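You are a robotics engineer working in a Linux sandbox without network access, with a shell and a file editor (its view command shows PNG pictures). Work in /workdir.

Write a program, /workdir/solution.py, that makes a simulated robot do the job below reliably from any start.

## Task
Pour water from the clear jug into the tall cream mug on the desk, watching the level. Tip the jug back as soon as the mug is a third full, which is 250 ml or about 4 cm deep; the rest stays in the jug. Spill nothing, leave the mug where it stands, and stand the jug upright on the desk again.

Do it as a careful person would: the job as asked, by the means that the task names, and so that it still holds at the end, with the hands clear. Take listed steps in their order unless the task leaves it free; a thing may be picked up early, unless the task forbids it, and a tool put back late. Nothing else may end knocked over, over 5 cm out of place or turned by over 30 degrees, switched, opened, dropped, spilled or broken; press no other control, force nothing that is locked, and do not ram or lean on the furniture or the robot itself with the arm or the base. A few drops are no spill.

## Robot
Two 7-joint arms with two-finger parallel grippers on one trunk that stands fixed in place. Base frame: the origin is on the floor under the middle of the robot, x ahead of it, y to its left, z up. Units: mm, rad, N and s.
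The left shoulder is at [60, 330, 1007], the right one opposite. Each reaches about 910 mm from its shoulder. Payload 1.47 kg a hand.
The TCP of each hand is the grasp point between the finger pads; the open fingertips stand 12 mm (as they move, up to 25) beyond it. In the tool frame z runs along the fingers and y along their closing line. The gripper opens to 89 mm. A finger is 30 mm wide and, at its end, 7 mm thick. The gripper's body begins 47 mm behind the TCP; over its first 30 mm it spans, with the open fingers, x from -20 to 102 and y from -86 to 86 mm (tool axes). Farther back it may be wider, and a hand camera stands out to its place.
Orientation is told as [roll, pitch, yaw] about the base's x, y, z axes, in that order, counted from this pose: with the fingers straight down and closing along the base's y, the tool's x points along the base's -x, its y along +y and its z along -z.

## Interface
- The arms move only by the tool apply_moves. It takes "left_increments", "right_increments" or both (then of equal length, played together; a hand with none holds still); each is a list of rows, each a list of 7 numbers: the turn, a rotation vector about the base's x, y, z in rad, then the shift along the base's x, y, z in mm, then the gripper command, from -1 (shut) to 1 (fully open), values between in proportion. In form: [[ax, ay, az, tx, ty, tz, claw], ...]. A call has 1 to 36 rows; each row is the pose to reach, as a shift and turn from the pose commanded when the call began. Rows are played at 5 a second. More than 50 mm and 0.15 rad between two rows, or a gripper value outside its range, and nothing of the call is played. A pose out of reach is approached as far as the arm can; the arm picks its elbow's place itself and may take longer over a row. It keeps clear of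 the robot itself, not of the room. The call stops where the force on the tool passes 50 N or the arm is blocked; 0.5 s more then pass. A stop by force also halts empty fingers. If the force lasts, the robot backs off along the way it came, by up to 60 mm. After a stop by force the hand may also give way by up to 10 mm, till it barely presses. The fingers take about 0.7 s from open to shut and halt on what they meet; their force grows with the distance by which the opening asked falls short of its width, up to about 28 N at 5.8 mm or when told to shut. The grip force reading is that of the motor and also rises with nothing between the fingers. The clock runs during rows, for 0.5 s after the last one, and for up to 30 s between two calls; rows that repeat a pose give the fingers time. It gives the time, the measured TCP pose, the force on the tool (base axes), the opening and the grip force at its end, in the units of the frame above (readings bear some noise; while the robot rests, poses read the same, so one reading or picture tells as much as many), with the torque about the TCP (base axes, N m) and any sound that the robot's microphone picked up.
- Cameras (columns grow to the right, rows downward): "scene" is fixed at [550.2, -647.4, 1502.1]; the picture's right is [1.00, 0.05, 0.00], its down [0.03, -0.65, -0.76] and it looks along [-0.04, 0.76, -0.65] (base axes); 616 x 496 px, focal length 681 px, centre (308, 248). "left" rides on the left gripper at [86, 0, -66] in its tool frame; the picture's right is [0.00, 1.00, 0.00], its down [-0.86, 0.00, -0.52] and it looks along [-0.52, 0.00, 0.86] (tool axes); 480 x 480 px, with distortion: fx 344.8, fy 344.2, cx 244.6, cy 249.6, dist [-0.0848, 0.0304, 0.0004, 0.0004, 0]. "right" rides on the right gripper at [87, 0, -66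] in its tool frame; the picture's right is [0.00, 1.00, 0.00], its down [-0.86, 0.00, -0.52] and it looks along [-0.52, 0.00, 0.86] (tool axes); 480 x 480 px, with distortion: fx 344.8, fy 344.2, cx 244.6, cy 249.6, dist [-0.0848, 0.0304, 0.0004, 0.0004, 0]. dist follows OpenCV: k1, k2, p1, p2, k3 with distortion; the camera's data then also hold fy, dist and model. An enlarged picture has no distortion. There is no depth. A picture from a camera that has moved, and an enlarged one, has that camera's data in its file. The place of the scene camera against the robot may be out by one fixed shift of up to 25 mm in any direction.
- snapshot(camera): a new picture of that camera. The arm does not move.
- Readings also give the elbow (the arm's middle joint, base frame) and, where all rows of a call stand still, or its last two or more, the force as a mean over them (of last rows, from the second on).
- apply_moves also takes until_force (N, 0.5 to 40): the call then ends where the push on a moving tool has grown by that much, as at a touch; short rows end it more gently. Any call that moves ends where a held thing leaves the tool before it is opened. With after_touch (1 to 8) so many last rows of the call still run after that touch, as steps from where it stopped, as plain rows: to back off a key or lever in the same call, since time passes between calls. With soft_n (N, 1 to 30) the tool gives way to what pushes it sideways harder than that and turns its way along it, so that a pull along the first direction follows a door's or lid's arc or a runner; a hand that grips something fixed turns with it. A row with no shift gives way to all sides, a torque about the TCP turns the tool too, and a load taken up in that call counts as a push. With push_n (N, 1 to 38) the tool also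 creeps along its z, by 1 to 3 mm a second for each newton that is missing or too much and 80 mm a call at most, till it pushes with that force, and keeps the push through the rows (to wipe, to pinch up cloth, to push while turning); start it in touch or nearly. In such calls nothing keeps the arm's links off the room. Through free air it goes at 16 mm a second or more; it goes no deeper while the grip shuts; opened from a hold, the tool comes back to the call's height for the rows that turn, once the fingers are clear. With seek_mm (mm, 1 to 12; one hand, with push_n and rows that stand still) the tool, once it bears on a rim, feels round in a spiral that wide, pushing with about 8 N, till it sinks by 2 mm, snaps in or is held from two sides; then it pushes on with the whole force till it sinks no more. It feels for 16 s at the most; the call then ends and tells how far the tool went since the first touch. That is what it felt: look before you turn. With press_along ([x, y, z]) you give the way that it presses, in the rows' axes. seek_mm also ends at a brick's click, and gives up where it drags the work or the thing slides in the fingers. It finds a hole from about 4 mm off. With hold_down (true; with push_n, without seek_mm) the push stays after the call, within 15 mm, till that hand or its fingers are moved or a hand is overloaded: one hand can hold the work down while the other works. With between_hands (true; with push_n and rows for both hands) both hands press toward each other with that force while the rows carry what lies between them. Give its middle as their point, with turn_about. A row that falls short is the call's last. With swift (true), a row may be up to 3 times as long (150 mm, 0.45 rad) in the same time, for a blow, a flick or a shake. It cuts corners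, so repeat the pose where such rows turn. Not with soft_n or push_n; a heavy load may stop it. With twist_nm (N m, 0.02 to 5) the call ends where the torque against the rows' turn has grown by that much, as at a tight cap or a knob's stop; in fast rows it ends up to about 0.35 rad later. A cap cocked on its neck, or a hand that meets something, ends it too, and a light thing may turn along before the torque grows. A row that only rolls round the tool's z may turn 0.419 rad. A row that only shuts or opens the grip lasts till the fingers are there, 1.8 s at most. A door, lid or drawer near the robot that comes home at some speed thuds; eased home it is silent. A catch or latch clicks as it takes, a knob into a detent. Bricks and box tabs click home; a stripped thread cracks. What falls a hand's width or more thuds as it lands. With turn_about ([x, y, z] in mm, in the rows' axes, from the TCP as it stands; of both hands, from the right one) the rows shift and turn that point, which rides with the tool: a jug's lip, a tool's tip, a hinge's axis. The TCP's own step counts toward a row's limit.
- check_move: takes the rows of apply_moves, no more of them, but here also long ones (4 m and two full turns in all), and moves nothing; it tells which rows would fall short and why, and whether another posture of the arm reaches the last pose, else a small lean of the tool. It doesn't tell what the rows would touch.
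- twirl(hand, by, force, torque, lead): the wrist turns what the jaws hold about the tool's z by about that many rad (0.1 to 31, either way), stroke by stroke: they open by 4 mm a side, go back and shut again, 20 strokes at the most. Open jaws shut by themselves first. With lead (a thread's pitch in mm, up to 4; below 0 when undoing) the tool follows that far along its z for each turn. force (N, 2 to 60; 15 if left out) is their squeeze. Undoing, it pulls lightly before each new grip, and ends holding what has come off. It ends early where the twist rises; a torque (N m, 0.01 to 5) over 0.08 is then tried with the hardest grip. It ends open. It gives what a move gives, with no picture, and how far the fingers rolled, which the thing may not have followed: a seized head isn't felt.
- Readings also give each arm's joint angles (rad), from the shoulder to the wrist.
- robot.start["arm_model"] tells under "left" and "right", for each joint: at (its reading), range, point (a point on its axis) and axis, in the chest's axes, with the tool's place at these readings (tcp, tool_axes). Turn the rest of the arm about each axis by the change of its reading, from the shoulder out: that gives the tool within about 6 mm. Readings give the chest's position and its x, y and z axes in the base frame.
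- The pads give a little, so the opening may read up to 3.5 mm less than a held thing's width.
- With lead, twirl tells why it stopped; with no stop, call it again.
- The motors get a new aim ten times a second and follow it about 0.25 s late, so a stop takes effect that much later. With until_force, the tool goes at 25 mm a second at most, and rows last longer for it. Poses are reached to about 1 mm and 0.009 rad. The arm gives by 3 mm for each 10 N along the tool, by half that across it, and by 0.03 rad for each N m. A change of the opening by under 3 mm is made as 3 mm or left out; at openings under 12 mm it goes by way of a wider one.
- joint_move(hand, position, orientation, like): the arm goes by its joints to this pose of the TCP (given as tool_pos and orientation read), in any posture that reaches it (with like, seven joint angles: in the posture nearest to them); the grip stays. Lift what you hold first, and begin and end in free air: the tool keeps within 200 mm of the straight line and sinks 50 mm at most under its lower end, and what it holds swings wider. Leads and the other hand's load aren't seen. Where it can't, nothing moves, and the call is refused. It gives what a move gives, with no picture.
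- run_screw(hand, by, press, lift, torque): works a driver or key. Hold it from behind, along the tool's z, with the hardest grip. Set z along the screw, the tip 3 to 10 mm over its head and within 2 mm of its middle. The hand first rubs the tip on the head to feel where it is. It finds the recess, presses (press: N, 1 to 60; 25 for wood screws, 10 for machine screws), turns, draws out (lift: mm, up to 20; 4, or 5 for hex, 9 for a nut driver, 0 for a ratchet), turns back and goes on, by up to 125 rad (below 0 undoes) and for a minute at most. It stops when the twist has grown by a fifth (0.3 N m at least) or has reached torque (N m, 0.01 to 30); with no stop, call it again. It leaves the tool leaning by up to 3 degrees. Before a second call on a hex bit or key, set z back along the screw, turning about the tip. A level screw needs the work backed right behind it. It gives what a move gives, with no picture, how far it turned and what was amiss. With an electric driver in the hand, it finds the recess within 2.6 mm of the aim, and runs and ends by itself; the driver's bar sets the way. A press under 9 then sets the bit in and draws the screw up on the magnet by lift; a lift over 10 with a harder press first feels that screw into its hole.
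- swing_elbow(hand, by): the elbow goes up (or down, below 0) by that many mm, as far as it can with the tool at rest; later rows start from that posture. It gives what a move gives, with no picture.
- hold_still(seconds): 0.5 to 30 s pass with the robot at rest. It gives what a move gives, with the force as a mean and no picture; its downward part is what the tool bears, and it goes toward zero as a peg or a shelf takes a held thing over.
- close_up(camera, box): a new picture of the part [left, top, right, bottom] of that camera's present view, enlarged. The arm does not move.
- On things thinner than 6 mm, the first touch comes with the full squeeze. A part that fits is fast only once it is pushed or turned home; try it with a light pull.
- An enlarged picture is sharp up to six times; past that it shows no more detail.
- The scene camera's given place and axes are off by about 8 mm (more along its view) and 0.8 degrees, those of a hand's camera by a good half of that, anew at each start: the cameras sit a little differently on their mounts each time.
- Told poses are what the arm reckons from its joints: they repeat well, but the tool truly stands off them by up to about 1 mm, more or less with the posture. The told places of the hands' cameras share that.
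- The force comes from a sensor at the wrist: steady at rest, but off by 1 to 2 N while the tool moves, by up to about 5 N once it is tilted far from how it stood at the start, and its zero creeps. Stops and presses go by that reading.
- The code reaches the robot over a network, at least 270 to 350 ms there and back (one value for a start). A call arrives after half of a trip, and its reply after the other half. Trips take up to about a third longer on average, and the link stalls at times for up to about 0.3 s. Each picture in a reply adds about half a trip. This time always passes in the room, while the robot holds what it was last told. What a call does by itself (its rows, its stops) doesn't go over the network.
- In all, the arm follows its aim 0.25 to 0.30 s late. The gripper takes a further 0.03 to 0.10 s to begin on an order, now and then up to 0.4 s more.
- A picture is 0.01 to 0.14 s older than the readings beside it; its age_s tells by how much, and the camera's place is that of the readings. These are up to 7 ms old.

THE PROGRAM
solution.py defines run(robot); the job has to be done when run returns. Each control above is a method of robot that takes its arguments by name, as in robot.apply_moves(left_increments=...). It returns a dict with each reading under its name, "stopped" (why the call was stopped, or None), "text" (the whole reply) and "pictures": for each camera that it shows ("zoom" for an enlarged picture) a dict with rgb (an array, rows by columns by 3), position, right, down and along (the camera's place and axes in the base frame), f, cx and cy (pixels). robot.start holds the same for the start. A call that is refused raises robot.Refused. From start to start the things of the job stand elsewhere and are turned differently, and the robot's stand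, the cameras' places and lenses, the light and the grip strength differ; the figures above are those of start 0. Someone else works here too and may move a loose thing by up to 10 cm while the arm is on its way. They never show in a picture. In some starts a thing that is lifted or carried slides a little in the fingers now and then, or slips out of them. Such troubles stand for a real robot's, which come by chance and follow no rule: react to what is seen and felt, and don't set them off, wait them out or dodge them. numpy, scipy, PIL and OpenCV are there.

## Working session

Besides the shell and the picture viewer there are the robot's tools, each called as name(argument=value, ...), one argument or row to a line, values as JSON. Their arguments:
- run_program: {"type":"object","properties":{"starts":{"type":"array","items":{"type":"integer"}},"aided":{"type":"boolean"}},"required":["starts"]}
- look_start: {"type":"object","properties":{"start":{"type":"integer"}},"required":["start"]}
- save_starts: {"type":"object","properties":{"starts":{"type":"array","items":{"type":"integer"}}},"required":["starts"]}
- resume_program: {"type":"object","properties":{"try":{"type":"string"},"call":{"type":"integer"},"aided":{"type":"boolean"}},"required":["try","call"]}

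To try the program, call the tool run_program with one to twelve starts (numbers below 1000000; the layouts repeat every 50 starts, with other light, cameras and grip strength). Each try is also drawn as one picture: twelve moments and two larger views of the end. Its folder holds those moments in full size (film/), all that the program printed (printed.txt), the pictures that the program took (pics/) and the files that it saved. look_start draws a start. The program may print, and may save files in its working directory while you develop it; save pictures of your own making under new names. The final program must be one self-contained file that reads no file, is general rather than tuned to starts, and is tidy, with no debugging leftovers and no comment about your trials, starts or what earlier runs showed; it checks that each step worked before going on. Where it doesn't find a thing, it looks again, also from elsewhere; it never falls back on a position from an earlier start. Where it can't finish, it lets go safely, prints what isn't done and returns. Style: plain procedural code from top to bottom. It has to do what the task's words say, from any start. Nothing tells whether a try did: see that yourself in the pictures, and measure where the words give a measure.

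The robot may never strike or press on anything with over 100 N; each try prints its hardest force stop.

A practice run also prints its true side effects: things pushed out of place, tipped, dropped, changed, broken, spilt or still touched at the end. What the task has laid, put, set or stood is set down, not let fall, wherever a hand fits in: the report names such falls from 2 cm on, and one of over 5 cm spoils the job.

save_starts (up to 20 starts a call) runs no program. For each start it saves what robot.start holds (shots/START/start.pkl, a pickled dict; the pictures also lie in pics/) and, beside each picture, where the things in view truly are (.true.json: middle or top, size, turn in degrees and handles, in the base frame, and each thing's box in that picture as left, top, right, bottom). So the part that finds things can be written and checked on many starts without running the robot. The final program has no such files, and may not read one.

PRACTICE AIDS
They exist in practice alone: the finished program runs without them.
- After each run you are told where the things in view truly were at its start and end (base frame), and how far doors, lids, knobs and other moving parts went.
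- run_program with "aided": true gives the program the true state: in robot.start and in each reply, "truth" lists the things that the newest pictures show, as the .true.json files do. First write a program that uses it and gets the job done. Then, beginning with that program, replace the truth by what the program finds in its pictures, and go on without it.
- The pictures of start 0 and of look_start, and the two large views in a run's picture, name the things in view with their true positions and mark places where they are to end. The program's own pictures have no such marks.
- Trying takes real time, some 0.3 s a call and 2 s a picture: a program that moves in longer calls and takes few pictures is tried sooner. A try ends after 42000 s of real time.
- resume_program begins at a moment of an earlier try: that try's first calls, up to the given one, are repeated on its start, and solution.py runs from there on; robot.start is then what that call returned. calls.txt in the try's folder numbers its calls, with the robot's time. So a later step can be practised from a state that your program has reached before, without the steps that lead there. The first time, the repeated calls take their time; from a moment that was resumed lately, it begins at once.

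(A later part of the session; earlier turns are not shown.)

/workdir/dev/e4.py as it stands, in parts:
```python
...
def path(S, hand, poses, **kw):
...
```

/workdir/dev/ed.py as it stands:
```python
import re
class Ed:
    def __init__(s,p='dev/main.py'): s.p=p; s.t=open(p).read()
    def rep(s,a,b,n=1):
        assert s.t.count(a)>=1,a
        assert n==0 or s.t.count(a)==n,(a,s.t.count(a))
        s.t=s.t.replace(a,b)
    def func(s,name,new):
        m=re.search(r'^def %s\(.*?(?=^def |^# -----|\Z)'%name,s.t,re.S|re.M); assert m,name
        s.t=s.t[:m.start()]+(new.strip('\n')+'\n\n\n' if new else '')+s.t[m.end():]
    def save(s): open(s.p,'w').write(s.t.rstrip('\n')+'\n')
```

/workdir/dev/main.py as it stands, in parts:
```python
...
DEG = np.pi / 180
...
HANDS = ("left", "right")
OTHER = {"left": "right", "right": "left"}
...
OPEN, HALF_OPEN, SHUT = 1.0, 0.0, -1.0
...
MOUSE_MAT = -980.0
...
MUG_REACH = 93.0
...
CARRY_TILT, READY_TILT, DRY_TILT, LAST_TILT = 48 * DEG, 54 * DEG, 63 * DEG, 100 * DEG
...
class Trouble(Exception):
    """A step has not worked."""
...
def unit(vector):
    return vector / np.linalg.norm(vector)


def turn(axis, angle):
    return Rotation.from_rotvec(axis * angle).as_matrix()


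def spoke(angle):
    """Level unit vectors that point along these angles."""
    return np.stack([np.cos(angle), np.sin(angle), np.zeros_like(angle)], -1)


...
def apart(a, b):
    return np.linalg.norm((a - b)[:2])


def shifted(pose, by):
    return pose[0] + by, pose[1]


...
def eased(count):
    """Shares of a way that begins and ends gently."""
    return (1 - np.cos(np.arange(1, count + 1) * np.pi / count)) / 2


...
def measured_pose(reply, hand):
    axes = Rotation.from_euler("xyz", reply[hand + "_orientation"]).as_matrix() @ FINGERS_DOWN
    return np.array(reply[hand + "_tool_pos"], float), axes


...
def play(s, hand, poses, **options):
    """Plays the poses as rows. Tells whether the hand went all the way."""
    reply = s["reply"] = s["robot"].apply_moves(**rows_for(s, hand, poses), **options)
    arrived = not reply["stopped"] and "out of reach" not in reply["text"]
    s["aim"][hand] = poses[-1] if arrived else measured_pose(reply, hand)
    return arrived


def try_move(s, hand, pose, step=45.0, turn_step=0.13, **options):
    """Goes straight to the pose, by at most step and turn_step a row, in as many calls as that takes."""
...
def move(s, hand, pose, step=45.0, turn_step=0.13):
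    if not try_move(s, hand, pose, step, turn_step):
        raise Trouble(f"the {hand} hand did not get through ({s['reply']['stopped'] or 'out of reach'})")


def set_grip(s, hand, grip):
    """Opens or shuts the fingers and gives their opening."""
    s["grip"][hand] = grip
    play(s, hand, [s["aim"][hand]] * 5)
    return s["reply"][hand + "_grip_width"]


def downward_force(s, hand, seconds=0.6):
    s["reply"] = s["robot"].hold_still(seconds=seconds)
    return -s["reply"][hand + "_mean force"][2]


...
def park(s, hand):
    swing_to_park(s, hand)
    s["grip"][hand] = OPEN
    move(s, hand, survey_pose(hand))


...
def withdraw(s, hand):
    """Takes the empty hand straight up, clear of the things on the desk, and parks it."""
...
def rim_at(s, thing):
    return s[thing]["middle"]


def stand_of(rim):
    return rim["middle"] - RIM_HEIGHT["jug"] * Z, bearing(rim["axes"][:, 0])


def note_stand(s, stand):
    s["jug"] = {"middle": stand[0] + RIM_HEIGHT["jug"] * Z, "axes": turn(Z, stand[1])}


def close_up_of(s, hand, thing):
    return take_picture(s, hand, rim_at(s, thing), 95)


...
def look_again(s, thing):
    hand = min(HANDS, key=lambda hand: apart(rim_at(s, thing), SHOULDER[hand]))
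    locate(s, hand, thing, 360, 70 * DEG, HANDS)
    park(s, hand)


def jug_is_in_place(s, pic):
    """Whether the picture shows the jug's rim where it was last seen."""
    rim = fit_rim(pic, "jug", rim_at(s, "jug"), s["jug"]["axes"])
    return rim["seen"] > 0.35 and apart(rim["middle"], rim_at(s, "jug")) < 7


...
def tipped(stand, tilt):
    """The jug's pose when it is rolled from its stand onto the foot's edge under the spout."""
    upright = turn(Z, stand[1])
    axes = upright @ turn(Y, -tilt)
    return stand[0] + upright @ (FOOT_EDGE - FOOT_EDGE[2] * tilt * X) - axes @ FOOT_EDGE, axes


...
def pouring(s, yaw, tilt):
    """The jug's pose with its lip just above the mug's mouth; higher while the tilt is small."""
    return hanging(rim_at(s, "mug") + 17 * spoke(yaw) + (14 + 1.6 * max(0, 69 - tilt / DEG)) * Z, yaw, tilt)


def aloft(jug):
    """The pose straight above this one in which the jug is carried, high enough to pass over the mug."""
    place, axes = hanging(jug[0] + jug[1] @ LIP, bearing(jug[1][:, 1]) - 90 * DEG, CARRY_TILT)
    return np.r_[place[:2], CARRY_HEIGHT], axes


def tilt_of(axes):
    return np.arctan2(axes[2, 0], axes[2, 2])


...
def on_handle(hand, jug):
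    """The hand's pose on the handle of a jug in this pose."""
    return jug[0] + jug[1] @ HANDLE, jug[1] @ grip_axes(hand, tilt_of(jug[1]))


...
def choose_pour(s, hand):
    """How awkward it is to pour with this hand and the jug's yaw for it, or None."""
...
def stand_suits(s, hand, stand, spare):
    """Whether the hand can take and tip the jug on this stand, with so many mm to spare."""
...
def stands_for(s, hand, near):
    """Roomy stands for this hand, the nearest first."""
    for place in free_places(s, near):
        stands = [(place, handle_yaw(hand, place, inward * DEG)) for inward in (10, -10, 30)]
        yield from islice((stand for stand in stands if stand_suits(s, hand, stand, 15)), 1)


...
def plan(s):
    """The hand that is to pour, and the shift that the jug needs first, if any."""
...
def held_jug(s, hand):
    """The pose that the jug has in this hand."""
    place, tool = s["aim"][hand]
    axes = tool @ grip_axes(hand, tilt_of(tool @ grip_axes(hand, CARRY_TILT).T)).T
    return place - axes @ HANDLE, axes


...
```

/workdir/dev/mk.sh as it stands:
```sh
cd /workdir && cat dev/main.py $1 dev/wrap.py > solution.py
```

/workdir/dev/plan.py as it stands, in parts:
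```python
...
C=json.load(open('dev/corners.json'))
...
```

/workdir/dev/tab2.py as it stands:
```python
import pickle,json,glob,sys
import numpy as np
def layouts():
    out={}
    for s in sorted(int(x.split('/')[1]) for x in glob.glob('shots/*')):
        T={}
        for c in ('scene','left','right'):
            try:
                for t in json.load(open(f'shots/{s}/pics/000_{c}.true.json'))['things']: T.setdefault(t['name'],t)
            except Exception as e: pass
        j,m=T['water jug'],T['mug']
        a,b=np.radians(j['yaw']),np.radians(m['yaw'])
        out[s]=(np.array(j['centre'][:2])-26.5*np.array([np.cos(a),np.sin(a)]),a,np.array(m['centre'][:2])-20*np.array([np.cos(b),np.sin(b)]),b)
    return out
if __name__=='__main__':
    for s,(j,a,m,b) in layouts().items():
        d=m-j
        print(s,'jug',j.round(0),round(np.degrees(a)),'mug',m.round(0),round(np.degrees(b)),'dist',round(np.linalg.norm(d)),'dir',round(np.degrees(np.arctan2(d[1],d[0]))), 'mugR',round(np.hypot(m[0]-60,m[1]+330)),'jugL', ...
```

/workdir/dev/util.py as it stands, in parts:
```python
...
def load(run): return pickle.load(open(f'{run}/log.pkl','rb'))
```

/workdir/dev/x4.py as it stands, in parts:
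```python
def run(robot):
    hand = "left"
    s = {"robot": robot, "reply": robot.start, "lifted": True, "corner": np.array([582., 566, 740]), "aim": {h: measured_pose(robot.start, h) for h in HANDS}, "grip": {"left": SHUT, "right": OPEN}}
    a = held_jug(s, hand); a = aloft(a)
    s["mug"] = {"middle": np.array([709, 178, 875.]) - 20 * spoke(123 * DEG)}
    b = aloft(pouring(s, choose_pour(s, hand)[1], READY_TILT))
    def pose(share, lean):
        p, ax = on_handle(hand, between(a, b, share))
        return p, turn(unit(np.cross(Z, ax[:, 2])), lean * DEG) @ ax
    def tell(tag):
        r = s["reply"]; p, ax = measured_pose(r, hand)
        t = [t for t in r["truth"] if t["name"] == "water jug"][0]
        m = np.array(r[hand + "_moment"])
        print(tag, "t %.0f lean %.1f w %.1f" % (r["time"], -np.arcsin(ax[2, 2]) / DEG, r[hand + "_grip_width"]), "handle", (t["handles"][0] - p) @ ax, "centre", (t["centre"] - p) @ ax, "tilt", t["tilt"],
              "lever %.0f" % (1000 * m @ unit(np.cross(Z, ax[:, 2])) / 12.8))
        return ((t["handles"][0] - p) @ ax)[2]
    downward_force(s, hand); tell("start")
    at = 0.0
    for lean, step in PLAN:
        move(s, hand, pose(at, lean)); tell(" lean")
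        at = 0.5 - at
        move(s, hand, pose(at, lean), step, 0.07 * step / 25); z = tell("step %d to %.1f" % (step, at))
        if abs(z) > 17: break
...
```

resume_program(
  try="023_start57",
  call=127,
  aided=true,
)

```text
start 57: the program ran to its end; ended at 251 s after 22 calls; force stops 0; side effects: water jug tipped; picture: runs/025_start57/film.png
truly, at the start (base frame, mm): water jug middle [682.0, -277.0, 845.0], turned 83.0 degrees; mug middle [709.0, 178.0, 808.0], turned 123.0 degrees
truly, at the end (base frame, mm): water jug middle [682.0, 19.0, 1034.0], turned 68.0 degrees; mug middle [709.0, 178.0, 808.0], turned 123.0 degrees; far screen middle [1062.0, 117.0, 1136.0], turned -74.0 degrees; tablet computer middle [907.0, -73.0, 841.0], turned -89.0 degrees
start t 181 lean 0.2 w 15.6 handle [-3.2 -0.7  2.7] centre [-36.5  77.6   1.9] tilt 49 lever 13
 lean t 182 lean 3.2 w 15.6 handle [-3.2 -0.7  3.5] centre [-37.2  77.4   1.8] tilt 49 lever 4
step 25 to 0.5 t 188 lean 3.1 w 15.6 handle [-2.9 -1.2  1.3] centre [-36.6  77.    3. ] tilt 48 lever 8
 lean t 189 lean 3.1 w 15.6 handle [-3.4 -1.6  0.8] centre [-36.5  77.2   2.9] tilt 48 lever 9
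step 25 to 0.0 t 193 lean 3.0 w 15.6 handle [-2.8 -1.4  1.5] centre [-36.3  77.    2.1] tilt 48 lever 8
 lean t 195 lean 0.6 w 15.6 handle [-3.3 -1.2  0.9] centre [-36.2  77.5   3. ] tilt 49 lever 15
step 10 to 0.5 t 208 lean 0.3 w 15.6 handle [-3.2 -1.6 -2. ] centre [-36.5  77.   -0.7] tilt 48 lever 9
 lean t 209 lean 0.3 w 15.6 handle [-2.5 -1.1 -1.6] centre [-35.8  77.5  -0.4] tilt 48 lever 11
step 10 to 0.0 t 221 lean 0.2 w 15.6 handle [-3.3 -1.3 -2.1] centre [-36.3  77.4  -0.2] tilt 49 lever 10
 lean t 222 lean 1.5 w 15.6 handle [-2.8 -1.3 -1.5] centre [-36.9  77.6  -0.5] tilt 49 lever 9
step 25 to 0.5 t 228 lean 1.6 w 15.6 handle [-2.9 -1.5 -2.5] centre [-37.1  77.4  -0.6] tilt 48 lever 7
 lean t 229 lean 1.6 w 15.6 handle [-3.  -1.3 -2.5] centre [-36.5  76.9  -0.6] tilt 48 lever 8
step 25 to 0.0 t 234 lean 1.7 w 15.6 handle [-3.4 -0.8 -4.5] centre [-36.7  77.7  -0.7] tilt 48 lever 7
 lean t 235 lean -0.0 w 15.6 handle [-3.5 -1.1 -3.9] centre [-36.6  77.6  -0.8] tilt 48 lever 15
step 45 to 0.5 t 239 lean 0.3 w 15.6 handle [-3.6 -1.4 -4.1] centre [-36.5  77.5  -1.6] tilt 48 lever 10
 lean t 240 lean 0.3 w 15.6 handle [-3.6 -1.6 -4.2] centre [-36.5  77.4  -1.6] tilt 48 lever 9
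step 45 to 0.0 t 244 lean 0.2 w 15.6 handle [-3.5 -0.8 -3.6] centre [-36.3  78.3  -1.3] tilt 48 lever 6
 lean t 245 lean 0.2 w 15.6 handle [-3.4 -1.3 -4.3] centre [-36.5  77.5  -1.2] tilt 48 lever 10
step 25 to 0.5 t 251 lean -0.0 w 15.6 handle [-3.5 -0.5 -4.6] centre [-36.3  78.3  -1.5] tilt 48 lever 10
```

```bash
cd /workdir; python3 - <<'E'
t=open('dev/x4.py').read()
t=t[:t.index('    downward_force(s, hand); tell("start")')]+'''    _p = play
    def play2(s, hand, poses, **o):
        ok = _p(s, hand, poses, **o); tell("%d rows" % len(poses)); return ok
    globals()["play"] = play2
    move(s, hand, on_handle(hand, b), 25, 0.07)
'''
open('dev/x5.py','w').write(t)
E
sh dev/mk.sh dev/x5.py
```

```text
(no output)
```

resume_program(
  try="023_start57",
  call=127,
  aided=true,
)

```text
start 57: the program ran to its end; ended at 190 s after 3 calls; force stops 0; side effects: water jug tipped; picture: runs/026_start57/film.png
truly, at the start (base frame, mm): water jug middle [682.0, -277.0, 845.0], turned 83.0 degrees; mug middle [709.0, 178.0, 808.0], turned 123.0 degrees
truly, at the end (base frame, mm): water jug middle [752.0, 314.0, 1035.0], turned 71.0 degrees; mug middle [709.0, 178.0, 808.0], turned 123.0 degrees; little desk lamp middle [948.0, 410.0, 1017.0], turned 0.0 degrees; far screen middle [1062.0, 117.0, 1136.0], turned -74.0 degrees
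20 rows t 185 lean 0.3 w 15.6 handle [-2.8 -1.5 -4.3] centre [-37.   77.5  -6.5] tilt 49 lever 3
20 rows t 190 lean -0.1 w 15.6 handle [-3.5 -0.9 -3.6] centre [-37.1  77.3  -7. ] tilt 48 lever 6
```

```bash
cd /workdir; cat > dev/sl3.py <<'E'
import sys,glob; sys.path.insert(0,'dev')
from util import load
from main import *
np.set_printoptions(precision=0,suppress=True,linewidth=200)
for run in sys.argv[1:]:
    L=load(run); out=[]; prev=None
    for t,r in L:
        if 'left_tool_pos' not in r or r.get('pictures'): continue
        for h in HANDS:
            tr=[x for x in r.get('truth',[]) if x['name']=='water jug']
            if not tr or not 11<r[h+'_grip_width']<22: continue
            p,ax=measured_pose(r,h); d=(tr[0]['handles'][0]-p)@ax; c=(tr[0]['centre']-p)@ax
            if np.linalg.norm(d)>60: continue
            z=(d[2]+c[2])/2
            if prev is not None:
                mv=(p-prev[0]); 
                if np.linalg.norm(mv)>100 or abs(z-prev[1])>2.5: out.append('%s:[%.0f %.0f %.0f]%+.0f%s'%(t[:3],mv@unit(np.cross(Z,ax[:,2])),mv@ax[:,2],mv[2],z-prev[1], '' if abs(r[h+'_grip_width']-15.6)<0.5 else '(w%.1f)'%r[h+'_grip_width']))
            else: out.append('%s z0 %.0f'%(h,z))
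            prev=p,z
    print(run[5:],' '.join(out),'end %.0f'%prev[1])
E
python3 dev/sl3.py runs/02[123]_*
```

```text
021_start13 left z0 1 135:[-151 -2 76]-1 138:[0 -1 140]-0 140:[382 397 -1]-3 151:[10 0 109]-0 159:[-266 -33 -0]-1 160:[-229 138 1]+1 161:[8 1 -132]-0 end -2
021_start21 left z0 1 087:[-153 -1 76]-11 090:[-0 -0 138]+0 092:[318 58 1]-4(w17.2) 094:[139 292 -0]+0(w17.2) 105:[8 -0 110]-3(w17.2) 113:[-320 -57 0]-2 114:[-232 226 -2]-1(w13.1) 115:[8 1 -130]+0(w13.1) end -18
021_start27 left z0 1 139:[-154 -1 75]-2 142:[-1 -0 139]-0 144:[296 6 1]+0 146:[242 169 -1]+0 157:[9 -0 110]+0 165:[-289 -6 0]+0 166:[-244 156 -0]+0 167:[9 -1 -132]-0 end 2
021_start9 left z0 0 087:[-153 -1 76]-1 090:[-0 -0 138]+1 092:[315 444 1]-6 103:[9 0 109]+0 111:[-262 -56 -0]+0 112:[-230 136 0]-4 113:[9 0 -132]-0 end -8
022_start0 right z0 2 091:[152 -1 74]-1 094:[-0 -1 138]-0 130:[-8 -1 110]+0 139:[-9 1 -132]+0 end 1
022_start2 left z0 2 089:[-153 -1 76]-2 092:[1 -1 138]+0 093:[280 -121 0]-0 094:[295 -74 0]+0 127:[10 -0 110]+0 169:[9 -1 110]-0 177:[-272 119 -1]+0 178:[-246 164 -0]+0 179:[8 0 -132]-0 end 2
022_start21 left z0 1 091:[-153 -1 75]-2 094:[-0 -0 138]+0 095:[317 53 1]+0 096:[139 290 1]-0 133:[9 0 110]-0 141:[-317 -49 -0]-0 142:[-221 230 -1]-11(w17.9) 143:[8 0 -131]-0(w17.9) end -13
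022_start9 left z0 2 089:[-152 -1 76]-2 092:[0 -1 137]-6 093:[311 443 2]+0 128:[9 0 110]+0 136:[-263 -58 -0]-4 137:[-233 136 -1]-5(w16.7) 138:[9 0 -131]-3(w17.3) end -16
023_start51 left z0 2 163:[-152 -1 75]-2 166:[-1 0 139]+0 167:[324 -44 1]+0 168:[302 126 -1]-5 171:[-9 0 -90]-4 175:[9 0 109]+0 183:[-320 42 0]-1 184:[-255 198 1]-10(w17.2) 185:[9 -0 -131]-2(w13.6) end -20
023_start53 left z0 0 089:[-152 -1 74]-1 092:[-1 0 139]-1 093:[280 -63 0]+0 094:[286 -20 0]-0 101:[9 -0 110]+0 109:[-269 59 -1]+0 110:[-257 99 0]+0 111:[9 1 -132]-1 end -0
023_start54 right z0 2 089:[152 -1 75]-2 092:[0 -0 139]+0 093:[26 122 -3]-0 100:[-9 -1 109]+0 108:[-13 -132 0]+0 109:[-9 -0 -132]+1 end 2
023_start55 left z0 2 089:[-153 -0 76]-2 092:[-1 -1 138]+0 093:[316 -114 0]-8(w15.1) 094:[335 27 0]-5(w17.6) 101:[9 -0 109]-5 109:[-310 112 -1]-1 110:[-237 229 0]+0 111:[9 -1 -131]-0 end -18
023_start57 left z0 4 087:[-152 -0 70]-2 090:[-1 0 139]-4 091:[298 -54 0]-12(w17.7) end -14
023_start58 left z0 2 091:[-153 -0 76]-2 094:[-0 0 138]-5 095:[303 -98 1]-0 096:[317 25 -1]-0 103:[9 0 109]-1 111:[-297 92 -0]+0 112:[-239 199 1]-6(w17.6) 113:[8 1 -133]-1(w18.0) end -9
023_start60 left z0 1 089:[-152 -1 75]-2 092:[-1 0 138]+1 093:[471 201 -0]-1 100:[10 -0 109]-0 108:[-245 -38 1]+0 109:[-247 25 0]+1 110:[9 1 -131]-1 end 1
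023_start61 left z0 0 089:[-153 -2 74]-2 092:[0 0 138]+0 093:[296 -72 1]-0 094:[302 45 -0]+0 101:[9 -1 109]-0 109:[-289 69 2]+0 110:[-240 174 -1]-0 111:[8 1 -132]+0 end 1
```

```bash
cd /workdir; python3 - <<'E'
import sys,glob; sys.path.insert(0,'dev')
from util import load
from main import *
for run in sorted(glob.glob('runs/022_*')):
    L=load(run); out=[]
    for t,r in L:
        if 'left_tool_pos' not in r or r.get('pictures'): continue
        for h in HANDS:
            if 11<r[h+'_grip_width']<22:
                jug=held_jug({"aim":{h:measured_pose(r,h)}},h)
                o='%.0f:%.1f'%(tilt_of(jug[1])/DEG,r[h+'_grip_width'])
                if not out or out[-1]!=o: out.append(o)
    print(run,' '.join(out))
E
```

```text
runs/022_start0 -0:15.6 -1:15.6 48:15.6 54:15.6 57:15.6 60:15.6 62:15.6 65:15.6 68:15.6 71:15.6 74:15.6 77:15.6 78:15.6 79:15.6 82:15.6 84:15.6 70:15.6 54:15.6 48:15.6 40:15.6 33:15.6 32:15.6 26:15.6 25:15.6 19:15.6 11:15.6 4:15.6 2:15.6
runs/022_start2 0:15.6 48:15.6 54:15.6 57:15.6 60:15.6 63:15.6 65:15.6 68:15.6 71:15.6 74:15.6 76:15.6 78:15.6 80:15.6 82:15.6 68:15.6 54:15.6 48:15.6 54:15.6 56:15.6 57:15.6 60:15.6 62:15.6 63:15.6 65:15.6 67:15.6 69:15.6 72:15.6 73:15.6 74:15.6 76:15.6 78:15.6 79:15.6 67:15.6 54:15.6 48:15.6 40:15.6 33:15.6 26:15.6 19:15.6 12:15.6 5:15.6 2:15.6 0:15.6 -0:15.6 -3:15.6
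runs/022_start21 -0:15.6 48:15.6 54:15.6 57:15.6 60:15.6 63:15.6 66:15.6 68:15.6 72:15.6 73:15.6 77:15.6 80:15.6 81:15.6 82:15.6 83:15.6 85:15.6 70:15.6 54:15.6 48:15.6 48:17.9 40:17.9 33:17.9 26:17.9 19:17.9 12:17.7 5:17.7 2:17.7 0:17.7
runs/022_start9 -0:15.6 48:15.6 54:15.6 57:15.3 59:15.3 62:15.3 65:15.6 68:15.6 71:15.6 74:15.6 76:15.6 78:15.6 79:15.6 80:15.6 82:15.6 69:15.6 55:15.3 54:15.3 48:15.6 48:15.3 48:16.7 40:17.3 33:17.3 26:17.3 19:17.3 11:17.3 4:17.3 2:17.3
```

```bash
cd /workdir; cp dev/main.py dev/main_v4.py; python3 - <<'E'
import sys; sys.path.insert(0,'dev')
from ed import Ed
e=Ed()
e.rep('MOST_SLIDE = 40.0\n','MOST_SLIDE = 40.0\nBEHIND_PADS = 35.0   # how much deeper in the hand the handle lies once it has slid off the pads\n')
e.func('free_places','''
def free_places(s, near):
    """Places on the bare desk where the jug can be turned, the nearest first. Only a lifted jug gets past the mug."""
    mug = rim_at(s, "mug")
    places = [s["corner"] + [x, y, 0] for x in (80, 105, 130, 155) for y in np.arange(MOUSE_MAT + 75, -150, 25)]
    places = [place for place in places
              if apart(place, mug) > MUG_REACH + 130 and (s["lifted"] or (place[1] < mug[1]) == (near[1] < mug[1]))]
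    return sorted(places, key=lambda place: apart(place, near))
''')
e.rep('''        held = (11 < set_grip(s, hand, SHUT) < 22 and jug_is_in_place(s, close_up_of(s, watcher, "jug"))
''','''        s["width"] = set_grip(s, hand, SHUT)
        held = (11 < s["width"] < 22 and jug_is_in_place(s, close_up_of(s, watcher, "jug"))
''')
e.func('carry','''
def carry(s, hand, jug, step=25.0, turn_step=0.07):
    move(s, hand, on_handle(hand, jug), step, turn_step)
    if abs(s["reply"][hand + "_grip_width"] - s["width"]) > 1.2:
        raise Trouble("the handle has slid to the end of the pads")
''')
e.func('lift_jug','''
def lift_jug(s, hand, stand):
    """Rolls the jug onto its foot's edge and lifts it."""
    if not play(s, hand, [on_handle(hand, tipped(stand, share * CARRY_TILT)) for share in eased(30)]):
        raise Trouble("the jug did not tip")
    s["lifted"] = True
    carry(s, hand, shifted(tipped(stand, CARRY_TILT), 25 * Z), 8)
    if downward_force(s, hand) - s["empty"] < 6:
        raise Trouble("the jug did not come off the desk")
    carry(s, hand, aloft(tipped(stand, CARRY_TILT)))
''')
e.func('touch_down','''
def overreach(s, hand):
    """How far the hand has to go past its usual place at the handle; a jug that has slid hangs on the lower finger."""
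    return BEHIND_PADS * (s["reply"][hand + "_grip_width"] < 10) * s["aim"][hand][1][:, 2]


def touch_down(s, hand, stand):
    """Carries the jug to the stand and lowers it. Tells whether the edge of its foot has come to bear on the desk."""
    landing = tipped(stand, 40 * DEG)
    for jug in (aloft(held_jug(s, hand)), aloft(landing)):
        if not try_move(s, hand, on_handle(hand, jug), 22, 0.06):
            return False
    if not try_move(s, hand, shifted(on_handle(hand, landing), 40 * Z + overreach(s, hand)), 22, 0.06):
        return False
    try_move(s, hand, shifted(s["aim"][hand], -70 * Z), 2.5, until_force=4)
    return bool(s["reply"]["stopped"])
''')
e.func('roll_upright','''
def roll_upright(s, hand, stand):
    """Rolls the jug back onto its foot, keeping a part of its weight in the hand until it stands."""
    jug = held_jug(s, hand)
    tilt = tilt_of(jug[1])
    offset = jug[0] - tipped(stand, tilt)[0]
    while tilt > -15 * DEG:
        load = downward_force(s, hand, 0.5) - s["empty"]
        if tilt < 3 * DEG and load < 1.5:
            return
        if tilt > 10 * DEG:
            offset = offset + np.clip(0.3 * (4 - load), -3, 3) * Z
        tilt -= (7 if tilt > 10 * DEG else 2.5) * DEG
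        try_move(s, hand, on_handle(hand, shifted(tipped(stand, tilt), offset)), 10, 0.05)
        if s["reply"]["stopped"]:
            return
''')
e.func('put_back','''
def put_back(s, hand):
    """Stands the jug up again as near as it can, from wherever the hand holds it, and lets go of the handle."""
    stand = stand_of(s["jug"])
    if s["lifted"] and downward_force(s, hand) - s["empty"] > 4:
        try_move(s, hand, on_handle(hand, aloft(held_jug(s, hand))), 22, 0.06)
        park(s, OTHER[hand])
        here = held_jug(s, hand)[0]
        stands = list(islice(stands_for(s, hand, here), 3)) + [stand] * stand_suits(s, hand, stand, -5)
        stands = sorted(stands, key=lambda stand: apart(stand[0], here)) + [stand]
        stand = next((stand for stand in stands if touch_down(s, hand, stand)), None)
        if not stand:
            raise Trouble("the jug found no footing on the desk")
        note_stand(s, stand)
        s["lifted"] = False
    if not s["lifted"]:
        roll_upright(s, hand, stand)
    s["lifted"] = False
    clear = shifted(s["aim"][hand], -70 * s["aim"][hand][1][:, 2] - overreach(s, hand))
    set_grip(s, hand, HALF_OPEN)
    move(s, hand, clear, 15)
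''')
e.rep('from itertools import chain, islice, product','from itertools import islice, product')
e.save()
E
cat > dev/x6.py <<'E'

def run(robot):
    hand = "left"
    s = {"robot": robot, "reply": robot.start, "lifted": True, "corner": np.array([582., 566, 740]), "aim": {h: measured_pose(robot.start, h) for h in HANDS}, "grip": {"left": SHUT, "right": OPEN},
         "empty": -0.6, "width": 15.6, "volume": 0.0, "camera_error": {camera: np.zeros(3) for camera in HANDS + ("scene",)}}
    s["mug"] = {"middle": np.array([709, 178, 875.]) - 20 * spoke(123 * DEG)}
    note_stand(s, (np.array([652., -211, 740]), 57 * DEG))
    _p = play
    def play2(s, h, poses, **o):
        ok = _p(s, h, poses, **o)
        r = s["reply"]; p, ax = measured_pose(r, hand)
        t = [t for t in r["truth"] if t["name"] == "water jug"][0]
        if h == hand: print("t %.0f" % r["time"], p, "tilt %.0f" % (tilt_of(held_jug(s, hand)[1]) / DEG), t["tilt"], t["foot_top_z"][0], "w", r[hand + "_grip_width"], "handle", (t["handles"][0] - p) @ ax, "F", r[hand + "_ft_force"])
        return ok
    globals()["play"] = play2
    put_back(s, hand)
    withdraw(s, hand)
    print(stand_of(s["jug"]))
    look_again(s, "jug")
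E
sh dev/mk.sh dev/x6.py
```

```text
(no output)
```

resume_program(
  try="023_start57",
  call=130,
  aided=true,
)

```text
start 57: the program ran to its end; ended at 255 s after 34 calls; force stops 0; side effects: none; picture: runs/027_start57/film.png
truly, at the start (base frame, mm): water jug middle [682.0, -277.0, 845.0], turned 83.0 degrees; mug middle [709.0, 178.0, 808.0], turned 123.0 degrees
truly, at the end (base frame, mm): water jug middle [679.0, -139.0, 845.0], turned 73.0 degrees; mug middle [709.0, 178.0, 808.0], turned 123.0 degrees
truly, parts that move: far screen power button slides from 0 (shut) to 2 (open) mm: -0 at the start, -0 to -0 on the way, -0 at the end; audio interface gain knob turns from 0 (shut) to 270 (open) degrees: 0 at the start, 0 to 0 on the way, 0 at the end; audio interface phantom switch turns from 0 (shut) to 50 (open) degrees: -0 at the start, -0 to -0 on the way, -0 at the end; audio interface monitor knob turns from 0 (shut) to 270 (open) degrees: 135 at the start, 135 to 135 on the way, 135 at the end
2, -0.2, -12.5]
t 202 [ 718.5   75.8 1114.3] tilt 48 49 898.0 w 15.6 handle [-3.3 -1.5 -2.9] F [-0.3, -0.2, -12.5]
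t 207 [ 673.7 -187.6 1114.6] tilt 48 49 899.0 w 15.6 handle [-3.6 -1.4 -9.5] F [-0.3, -0.4, -12.8]
t 211 [ 677.9 -180.7  987.7] tilt 40 41 775.0 w 15.6 handle [-3.5 -1.8 -9.7] F [-0.5, 0.3, -13.1]
t 216 [ 677.8 -180.1  953. ] tilt 40 42 738.0 w 17.3 handle [ -3.   -0.7 -16.9] F [-0.3, -0.3, -12.7]
t 219 [ 678.4 -180.4  945.1] tilt 40 42 730.0 w 17.3 handle [ -3.1  -0.7 -17.6] F [-0.2, -0.1, -8.1]
t 222 [ 690.  -159.   940.6] tilt 33 35 731.0 w 17.3 handle [ -2.5  -1.1 -17.1] F [-0.1, 0.5, -1.7]
t 226 [ 701.8 -136.3  932.1] tilt 26 27 733.0 w 17.3 handle [ -3.2  -1.6 -17. ] F [1.6, 1.9, 3.5]
t 229 [ 712.5 -116.4  920.9] tilt 19 20 735.0 w 17.3 handle [ -2.8  -0.9 -17.1] F [1.6, 2.0, 1.4]
t 232 [723.4 -97.6 906.9] tilt 12 13 737.0 w 17.3 handle [ -3.   -1.5 -17.1] F [1.7, 2.7, 1.2]
t 235 [731.7 -80.3 891. ] tilt 5 6 738.0 w 17.3 handle [ -3.1  -1.3 -17.2] F [1.7, 2.8, 0.7]
t 237 [734.8 -74.5 884.1] tilt 2 3 739.0 w 17.7 handle [ -3.3  -1.5 -17.3] F [1.2, 3.0, 0.5]
t 241 [734.4 -73.8 883.9] tilt 2 0 740.0 w 44.5 handle [-12.4   4.8 -33.3] F [-1.2, 1.9, 1.6]
t 245 [673.1 -43.5 885.5] tilt 2 0 740.0 w 44.5 handle [-9.5  2.6 34.8] F [-0.3, -0.4, 0.4]
245 put_back   jug err [15.7  0.3] -11.2 mug err [0. 0.]
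t 248 [ 672.7  -42.9 1046.2] tilt 2 0 740.0 w 43.9 handle [-169.8    1.9   45. ] F [-0.5, -0.3, 0.4]
t 252 [ 558.8  227.  1291.2] tilt 3 0 740.0 w 88.4 handle [-139.5  254.5  440.3] F [-0.4, -0.3, 0.3]
(array([ 687., -164.,  740.]), np.float64(1.078023117015975))
e 1117, in run
    try: _run(_Proxy(robot))
         ~~~~^^^^^^^^^^^^^^^
  File "solution.py", line 1070, in run
    look_again(s, "jug")
    ~~~~~~~~~~^^^^^^^^^^
  File "solution.py", line 1105, in g
    try: r = f(s, *a)
             ~^^^^^^^
  File "solution.py", line 538, in look_again
    locate(s, hand, thing, 360, 70 * DEG, HANDS)
    ~~~~~~^^^^^^^^^^^^^^^^^^^^^^^^^^^^^^^^^^^^^^
  File "solution.py", line 483, in locate
    rim = sight(s, hand, thing)
  File "solution.py", line 450, in sight
    return find_rim(close_up_of(s, hand, thing), thing, rim_at(s, thing), (30, 30))
                    ~~~~~~~~~~~^^^^^^^^^^^^^^^^
  File "solution.py", line 445, in close_up_of
    return take_picture(s, hand, rim_at(s, thing), 95)
  File "solution.py", line 267, in take_picture
    lens = s["robot"].start["pictures"][camera]
           ~~~~~~~~~~~~~~~~~~~~~~~~~~~~^^^^^^^^
KeyError: 'right'
```

```bash
cd /workdir; head -3 runs/027_start57/printed.txt; python3 - <<'E'
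t=open('dev/x6.py').read()
t=t.replace('''    put_back(s, hand)
''','''    level = s["aim"][hand]
    p, ax = level
    move(s, hand, (p, turn(unit(np.cross(Z, ax[:, 2])), -8 * DEG) @ ax), 25, 0.05)
    for _ in range(3):
        set_grip(s, hand, 2 * 19 / 89 - 1)
        if set_grip(s, hand, SHUT) < 10: break
    move(s, hand, level, 25, 0.05)
    put_back(s, hand)
''').replace('''    look_again(s, "jug")
''','')
open('dev/x6.py','w').write(t)
E
sh dev/mk.sh dev/x6.py
```

```text
t 192 [ 764.4  339.5 1114.9] tilt 48 49 898.0 w 15.6 handle [-2.6 -1.3  0.9] F [-0.5, -0.1, -12.6]
t 197 [ 764.6  339.8 1114.4] tilt 48 49 898.0 w 15.6 handle [-2.7 -0.8  0.8] F [-0.2, -0.2, -12.5]
t 202 [ 718.5   75.8 1114.3] tilt 48 49 898.0 w 15.6 handle [-3.3 -1.5 -2.9] F [-0.3, -0.2, -12.5]
```

resume_program(
  try="023_start57",
  call=127,
  aided=true,
)

```text
start 57: the program ran to its end; ended at 250 s after 39 calls; force stops 0; side effects: none; picture: runs/028_start57/film.png
truly, at the start (base frame, mm): water jug middle [682.0, -277.0, 845.0], turned 83.0 degrees; mug middle [709.0, 178.0, 808.0], turned 123.0 degrees
truly, at the end (base frame, mm): water jug middle [663.0, -187.0, 845.0], turned 55.0 degrees; mug middle [709.0, 178.0, 808.0], turned 123.0 degrees
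truly, parts that move: audio interface gain knob turns from 0 (shut) to 270 (open) degrees: 0 at the start, 0 to 0 on the way, 0 at the end; audio interface phantom switch turns from 0 (shut) to 50 (open) degrees: -0 at the start, -0 to -0 on the way, -0 at the end; audio interface monitor knob turns from 0 (shut) to 270 (open) degrees: 135 at the start, 135 to 135 on the way, 135 at the end; far screen power button slides from 0 (shut) to 2 (open) mm: -0 at the start, -0 to -0 on the way, -0 at the end
t 182 [ 626.5 -250.  1115.1] tilt 48 49 896.0 w 15.6 handle [-3.4 -1.2  3.1] F [-0.3, -0.3, -12.7]
t 184 [ 625.5 -249.6 1113.5] tilt 48 50 896.0 w 20.7 handle [-3.1  1.   2.8] F [-0.2, -0.4, -12.6]
t 186 [ 625.9 -249.8 1112.8] tilt 48 50 897.0 w 15.6 handle [-2.9 -1.1  2.9] F [-0.2, -0.2, -6.6]
t 188 [ 625.8 -250.  1106.8] tilt 48 50 889.0 w 20.7 handle [-2.8  1.7  2.9] F [-0.2, -0.2, -12.5]
t 190 [ 625.9 -249.7 1106.4] tilt 48 50 890.0 w 15.6 handle [-3.2 -0.7  2.9] F [-0.1, -0.1, -6.6]
t 193 [ 625.8 -250.3 1100. ] tilt 48 50 882.0 w 20.7 handle [-3.1  1.7  2.7] F [-0.3, -0.3, -12.6]
t 195 [ 626.2 -250.3 1100.5] tilt 48 50 884.0 w 15.6 handle [-3.5 -0.8  2.3] F [-0.2, -0.2, -6.7]
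t 197 [ 626.  -249.4 1115.2] tilt 48 49 894.0 w 15.6 handle [-3.2 -1.5  2.6] F [-0.1, -0.2, -13.0]
t 200 [ 626.2 -248.7 1115.2] tilt 48 48 894.0 w 15.6 handle [-3.3 -1.6  2.3] F [-0.4, -0.4, -12.6]
t 204 [ 626.  -248.9 1114.9] tilt 48 48 894.0 w 15.6 handle [-3.4 -0.7  2.9] F [-0.2, -0.3, -12.7]
t 206 [ 636.  -233.7 1114.9] tilt 48 48 894.0 w 15.6 handle [-3.9 -1.2  2.4] F [0.0, -0.3, -12.5]
t 209 [ 641.5 -226.2  987.8] tilt 40 41 774.0 w 15.6 handle [-3.2 -1.3  2.3] F [-0.3, -0.5, -12.6]
t 215 [ 641.3 -226.1  953.6] tilt 40 41 740.0 w 15.6 handle [-2.7 -1.   1.7] F [-0.6, -0.2, -12.5]
t 218 [ 642.4 -225.6  944.8] tilt 40 40 731.0 w 15.6 handle [-3.4 -1.6  2.2] F [0.1, 0.4, -8.2]
t 221 [ 656.5 -205.2  939.2] tilt 33 33 733.0 w 15.6 handle [-3.1 -1.   1.4] F [1.3, 1.1, -1.1]
t 224 [ 669.9 -184.5  931. ] tilt 26 26 735.0 w 15.6 handle [-2.7 -1.5  1. ] F [2.8, 2.0, 2.3]
t 227 [ 682.1 -164.9  919.8] tilt 19 19 735.0 w 15.6 handle [-3.3 -1.5  2. ] F [2.2, 1.8, 1.0]
t 230 [ 693.  -147.3  906.1] tilt 12 12 736.0 w 15.6 handle [-3.2 -1.4  2.5] F [2.5, 2.2, 0.2]
t 233 [ 704.3 -131.6  889.5] tilt 5 5 738.0 w 15.6 handle [-2.4 -1.9  2.1] F [2.1, 1.6, -0.6]
t 236 [ 707.6 -126.1  882.6] tilt 2 2 739.0 w 15.6 handle [-2.4 -1.5  2.1] F [3.2, 1.5, -0.4]
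t 240 [ 708.2 -125.   877.5] tilt 2 0 740.0 w 43.9 handle [-3.5 -3.8 -1.3] F [-1.0, 0.4, 0.6]
t 243 [648.5 -88.  883.7] tilt 2 0 740.0 w 43.9 handle [-5.2 -5.1 69.2] F [-0.2, -0.2, 0.5]
243 put_back   jug err [ 4.2 -2.3] 2.0 mug err [0. 0.]
t 245 [ 647.7  -88.7 1045.9] tilt 2 0 740.0 w 43.9 handle [-166.9   -8.4   80.1] F [-0.3, -0.4, 0.2]
t 250 [ 558.9  227.4 1291.1] tilt 3 0 740.0 w 88.7 handle [-125.9  311.1  453.1] F [-0.2, -0.2, 0.5]
(array([ 652., -211.,  740.]), np.float64(0.9948376736367678))
```

```bash
cd /workdir; cat runs/028_start57/printed.txt | cut -c1-150 | head -12
```

```text
t 182 [ 626.5 -250.  1115.1] tilt 48 49 896.0 w 15.6 handle [-3.4 -1.2  3.1] F [-0.3, -0.3, -12.7]
t 184 [ 625.5 -249.6 1113.5] tilt 48 50 896.0 w 20.7 handle [-3.1  1.   2.8] F [-0.2, -0.4, -12.6]
t 186 [ 625.9 -249.8 1112.8] tilt 48 50 897.0 w 15.6 handle [-2.9 -1.1  2.9] F [-0.2, -0.2, -6.6]
t 188 [ 625.8 -250.  1106.8] tilt 48 50 889.0 w 20.7 handle [-2.8  1.7  2.9] F [-0.2, -0.2, -12.5]
t 190 [ 625.9 -249.7 1106.4] tilt 48 50 890.0 w 15.6 handle [-3.2 -0.7  2.9] F [-0.1, -0.1, -6.6]
t 193 [ 625.8 -250.3 1100. ] tilt 48 50 882.0 w 20.7 handle [-3.1  1.7  2.7] F [-0.3, -0.3, -12.6]
t 195 [ 626.2 -250.3 1100.5] tilt 48 50 884.0 w 15.6 handle [-3.5 -0.8  2.3] F [-0.2, -0.2, -6.7]
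t 197 [ 626.  -249.4 1115.2] tilt 48 49 894.0 w 15.6 handle [-3.2 -1.5  2.6] F [-0.1, -0.2, -13.0]
t 200 [ 626.2 -248.7 1115.2] tilt 48 48 894.0 w 15.6 handle [-3.3 -1.6  2.3] F [-0.4, -0.4, -12.6]
t 204 [ 626.  -248.9 1114.9] tilt 48 48 894.0 w 15.6 handle [-3.4 -0.7  2.9] F [-0.2, -0.3, -12.7]
t 206 [ 636.  -233.7 1114.9] tilt 48 48 894.0 w 15.6 handle [-3.9 -1.2  2.4] F [0.0, -0.3, -12.5]
t 209 [ 641.5 -226.2  987.8] tilt 40 41 774.0 w 15.6 handle [-3.2 -1.3  2.3] F [-0.3, -0.5, -12.6]
```

```bash
cd /workdir; python3 - <<'E'
t=open('dev/x6.py').read()
a=t.index('    level = s["aim"]'); b=t.index('    put_back(s, hand)')
t=t[:a]+'''    s["grip"][hand] = HALF_OPEN; s["lifted"] = False
    park(s, "right")
    set_grip(s, hand, -0.4)
    stand = stand_of(s["jug"]); deep = (stand[0] + 36 * unit(s["aim"][hand][1][:, 2] * [1, 1, 0]), stand[1])
    try_move(s, hand, on_handle(hand, tipped(deep, 0)), 4, until_force=8)
    s["width"] = set_grip(s, hand, SHUT)
    try: lift_jug(s, hand, deep)
    except Trouble as t: print(t)
'''+t[b:]
open('dev/x7.py','w').write(t)
E
sh dev/mk.sh dev/x7.py
```

```text
(no output)
```

resume_program(
  try="023_start57",
  call=117,
  aided=true,
)

```text
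start 57: the program ran to its end; ended at 244 s after 44 calls; force stops 0; side effects: none; picture: runs/029_start57/film.png
truly, at the start (base frame, mm): water jug middle [682.0, -277.0, 845.0], turned 83.0 degrees; mug middle [709.0, 178.0, 808.0], turned 123.0 degrees
truly, at the end (base frame, mm): water jug middle [640.0, -177.0, 845.0], turned 56.0 degrees; mug middle [709.0, 178.0, 808.0], turned 123.0 degrees
truly, parts that move: audio interface gain knob turns from 0 (shut) to 270 (open) degrees: 0 at the start, 0 to 0 on the way, 0 at the end; audio interface monitor knob turns from 0 (shut) to 270 (open) degrees: 135 at the start, 135 to 135 on the way, 135 at the end
tart 4 stopped in row 13 (left hand): the force on the tool changed by as much as was asked; the  []
t 168 [ 733.9 -135.1  876.1] tilt -0 0 740.0 w 26.5 handle [ -3.1   4.1 -10.1] F [0.1, 0.3, 0.1]
t 170 [ 731.9 -138.3  876.4] tilt -0 0 739.0 w 17.3 handle [ -4.1  -1.5 -11.2] F [-2.0, -2.7, 0.6]
t 176 [ 655.9 -271.8  947.6] tilt 48 48 730.0 w 18.0 handle [ -4.8  -1.2 -13.3] F [-0.4, 0.8, -10.2]
t 179 [ 655.4 -272.5  977.1] tilt 48 48 760.0 w 18.0 handle [ -4.1  -1.2 -13.6] F [-0.3, -0.3, -12.5]
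t 184 [ 655.3 -272.  1115.8] tilt 48 48 897.0 w 16.3 handle [ -4.5  -0.5 -20.4] F [-0.3, -0.1, -12.8]
t 187 [ 655.4 -271.9 1115.9] tilt 48 48 897.0 w 16.3 handle [ -4.4  -0.3 -20.5] F [-0.3, -0.3, -12.7]
t 192 [ 655.4 -271.9 1115.9] tilt 48 48 897.0 w 16.3 handle [ -4.4  -0.3 -20.5] F [-0.1, -0.2, -12.7]
t 194 [ 646.8 -238.9 1115. ] tilt 48 48 896.0 w 16.3 handle [ -4.6  -0.4 -20.7] F [-0.2, -0.4, -12.6]
t 197 [ 651.2 -231.3  987.7] tilt 40 40 773.0 w 16.3 handle [ -4.4  -1.2 -21.3] F [-0.3, 0.0, -12.4]
t 202 [ 651.2 -230.8  953.6] tilt 40 40 739.0 w 16.3 handle [ -4.1  -1.  -21. ] F [-0.4, -0.4, -12.6]
t 205 [ 651.5 -230.9  947.8] tilt 40 39 730.0 w 6.1 handle [ -7.3  -0.3 -30.5] F [0.8, -0.1, -7.2]
t 208 [ 666.3 -209.5  941.8] tilt 33 32 732.0 w 5.4 handle [ -6.8  -0.2 -31. ] F [1.9, 1.6, 0.1]
t 211 [ 678.5 -189.4  932.8] tilt 26 25 734.0 w 5.1 handle [ -7.2  -0.8 -30.9] F [1.3, 1.3, -1.1]
t 214 [ 691.  -169.6  920.7] tilt 19 18 736.0 w 5.1 handle [ -5.9  -0.2 -30.4] F [1.9, 1.9, -1.3]
t 217 [ 702.1 -151.2  906.1] tilt 12 11 736.0 w 5.1 handle [ -6.6   0.1 -31. ] F [1.8, 1.7, -2.8]
t 220 [ 711.7 -134.7  888.8] tilt 5 4 737.0 w 4.8 handle [ -6.5   0.1 -31.2] F [1.5, 2.5, -2.8]
t 223 [ 715.1 -130.4  883.5] tilt 3 3 738.0 w 4.8 handle [ -6.5  -0.7 -31. ] F [0.1, 1.9, -3.4]
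t 226 [ 718.2 -124.9  877.4] tilt 0 2 738.0 w 3.1 handle [ -5.5  -0.7 -32.3] F [-0.3, 0.4, -2.8]
t 228 [ 722.5 -119.6  874. ] tilt -2 4 735.0 w 3.1 handle [ -6.1  -1.2 -31.5] F [0.1, 0.7, 3.5]
t 233 [ 724.3 -117.6  873.9] tilt -2 0 740.0 w 43.9 handle [ -3.2  15.1 -30.8] F [1.6, 1.2, -1.0]
t 237 [633.6 -63.7 872.6] tilt -2 0 740.0 w 43.9 handle [ 4.9 12.8 68.5] F [-0.4, -0.5, 0.7]
237 put_back   jug err [ 36.8 -15. ] 1.9 mug err [0. 0.]
t 239 [ 633.6  -64.1 1044.4] tilt -2 0 740.0 w 43.9 handle [-165.7   -3.3   80. ] F [-0.2, -0.4, 0.8]
t 244 [ 558.7  226.9 1290.5] tilt 3 0 740.0 w 88.7 handle [-145.   304.2  435.9] F [-0.1, -0.1, 0.3]
(array([ 662., -214.,  740.]), np.float64(1.0104987626836788))
```

```bash
cd /workdir; cat dev/plan.py; grep -h "^slide" runs/02[123]*/printed.txt
```

```text
import sys; sys.path.insert(0,'dev')
import main,time,json
from main import *
from tab2 import layouts
np.set_printoptions(precision=0,suppress=True)
main.in_reach=lambda *a:True
C=json.load(open('dev/corners.json'))
def sim(j,a,m,corner):
    s={'lifted':False,'corner':np.r_[corner,740.],'mug':{'middle':np.r_[m,875]},'jug':{'middle':np.r_[j,949],'axes':turn(Z,a)}}
    out=''
    for k in range(5):
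        try:
            hand,shift=plan(s)
            if not shift:
                yaw=choose_pour(s,hand)[1]; jugs,hands=pour_poses(s,hand,yaw)
                out+=' POUR %s inward %.0f room %.0f stretch %.0f'%(hand,SIDE[hand]*wrapped(handle_yaw(hand,rim_at(s,'mug'),0)-yaw)/DEG,room_to_furniture(s,balls_of(jugs,hands)),max(wrist_distance(hand,p) for p in hands)); return k,out
            way,h,poses=shift
            out+=' | %s -> %s %.0f%s'%(h[0],way[-1][0][:2],way[-1][1]/DEG,' lean' if poses[0][1][2,2]>-0.99 else '')
            s['jug']={'middle':way[-1][0]+209*Z,'axes':turn(Z,way[-1][1])}
        except Trouble as t: return -1,out+' TROUBLE '+str(t)
    return -1,out+' LOOP'
if __name__=='__main__':
  for k,(j,a,m,b) in layouts().items():
    t=time.time(); o=sim(j,a,m,C[str(k)])[1]
    print(k,C[str(k)],j,round(a/DEG),m,o,'%.1fs'%(time.time()-t))
slide True [-2.7  1.9 -1.1] 0.84422904
slide True [-14.7 -15.2  -0.5] 0.7650277
slide True [-10.9  -5.4   4.5] 0.8739482
slide True [-9.2 -7.   2.4] 0.766519
slide True [-5.3 -3.6 -1.1] 0.87039864
slide True [-8.3  5.5  2.3] 0.8855463
slide True [-8.6  5.2  1.9] 0.8777392
slide True [-8.  -8.9  2.5] 0.6986384
slide True [-15.7 -10.4   1.6] 0.76565343
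slide True [-14.2  -3.    8.5] 0.93314767
slide True [-8.3  4.8  1.3] 0.98449314
slide True [-9.4 -5.9 -0.2] 0.92294306
slide True [-12.6   0.1   4.1] 0.967646
slide True [-16.7   1.4   4.2] 0.98605347
slide True [-13.4  -1.    1.5] 0.8797595
slide True [-8.  -1.5  4.9] 0.9211962
```

```bash
cd /workdir; python3 - <<'E'
import sys; sys.path.insert(0,'dev')
from ed import Ed
e=Ed()
e.rep('s["width"]) > 1.2','s["width"]) > 0.6')
e.func('free_places','''
def free_places(s, near):
    """Places on the bare desk where the jug can be turned, the nearest first.

    Only a lifted jug gets past the mug; as it may slide in the fingers, it keeps farther from the desk's edge.
    """
    mug = rim_at(s, "mug")
    places = [s["corner"] + [x, y, 0] for x in (80, 105, 130, 155)[s["lifted"]:] for y in np.arange(MOUSE_MAT + 75, -150, 25)]
    places = [place for place in places
              if apart(place, mug) > MUG_REACH + 130 and (s["lifted"] or (place[1] < mug[1]) == (near[1] < mug[1]))]
    return sorted(places, key=lambda place: apart(place, near))
''')
e.save()
E
cat > dev/plan2.py <<'E'
import sys; sys.path.insert(0,'dev')
from plan import *
for k,(j,a,m,b) in layouts().items():
    s={'lifted':False,'corner':np.r_[C[str(k)],740.],'mug':{'middle':np.r_[m,875]},'jug':{'middle':np.r_[j,949],'axes':turn(Z,a)}}
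    while True:
        hand,shift=plan(s)
        if not shift: break
        note_stand(s,shift[0][-1])
    s['lifted']=True
    here=aloft(pouring(s,choose_pour(s,hand)[1],READY_TILT))[0]
    st=list(stands_for(s,hand,here))
    print(k,hand,'mug',m,'here',here[:2],'old %.0f'%apart(here,rim_at(s,'jug')),len(st),[('%.0f'%apart(p,here),(p-s['corner'])[:2]) for p,y in st[:1]])
E
python3 dev/plan2.py
```

```text
0 right mug [710. -14.] here [ 732. -227.] old 75 11 [('54', array([ 155., -855.]))]
1 left mug [814. 270.] here [775. 480.] old 621 23 [('449', array([ 105., -555.]))]
2 left mug [556. 104.] here [645. 299.] old 614 1 [('141', array([ 155., -155.]))]
3 left mug [694. 109.] here [765. 311.] old 560 10 [('127', array([ 130., -205.]))]
4 right mug [632.  76.] here [ 740. -109.] old 142 18 [('107', array([ 130., -780.]))]
5 left mug [620. 336.] here [618. 550.] old 660 27 [('560', array([ 105., -655.]))]
6 left mug [793. 216.] here [770. 429.] old 500 11 [('495', array([ 105., -605.]))]
7 left mug [720. 161.] here [773. 368.] old 588 1 [('560', array([ 105., -730.]))]
8 left mug [673. 278.] here [691. 491.] old 631 22 [('528', array([ 105., -680.]))]
9 left mug [854. 223.] here [710. 381.] old 500 47 [('22', array([ 155., -155.]))]
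10 left mug [753. 295.] here [708. 505.] old 498 29 [('491', array([ 130., -580.]))]
11 left mug [720. 343.] here [716. 557.] old 597 32 [('517', array([ 155., -605.]))]
12 right mug [700.  58.] here [ 777. -142.] old 111 16 [('78', array([ 155., -805.]))]
13 left mug [807. 316.] here [672. 482.] old 496 39 [('369', array([ 105., -480.]))]
14 left mug [683. 272.] here [703. 485.] old 552 21 [('545', array([ 155., -655.]))]
15 left mug [583. 278.] here [604. 491.] old 576 17 [('577', array([ 105., -730.]))]
16 right mug [647.   9.] here [ 737. -185.] old 109 3 [('104', array([ 130., -905.]))]
17 left mug [683. 239.] here [677. 453.] old 566 25 [('520', array([ 105., -655.]))]
18 left mug [741. 282.] here [719. 495.] old 734 27 [('487', array([ 105., -580.]))]
19 left mug [700. 242.] here [729. 454.] old 694 18 [('540', array([ 155., -630.]))]
20 left mug [700. 265.] here [721. 478.] old 638 12 [('539', array([ 105., -605.]))]
21 left mug [794. 331.] here [619. 453.] old 616 45 [('363', array([ 130., -505.]))]
22 left mug [585.  72.] here [679. 264.] old 585 3 [('132', array([ 155., -205.]))]
23 left mug [762. 289.] here [719. 499.] old 519 30 [('79', array([ 105., -155.]))]
24 left mug [578. 256.] here [608. 467.] old 652 13 [('578', array([ 105., -755.]))]
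25 left mug [858. 267.] here [766. 460.] old 622 33 [('54', array([ 130., -155.]))]
26 right mug [634. -11.] here [ 686. -219.] old 81 2 [('81', array([ 155., -880.]))]
27 left mug [768. 380.] here [681. 575.] old 564 39 [('460', array([ 155., -530.]))]
28 left mug [682. 170.] here [735. 377.] old 550 7 [('545', array([ 105., -755.]))]
29 right mug [626. 310.] here [760. 143.] old 409 46 [('123', array([ 130., -530.]))]
```

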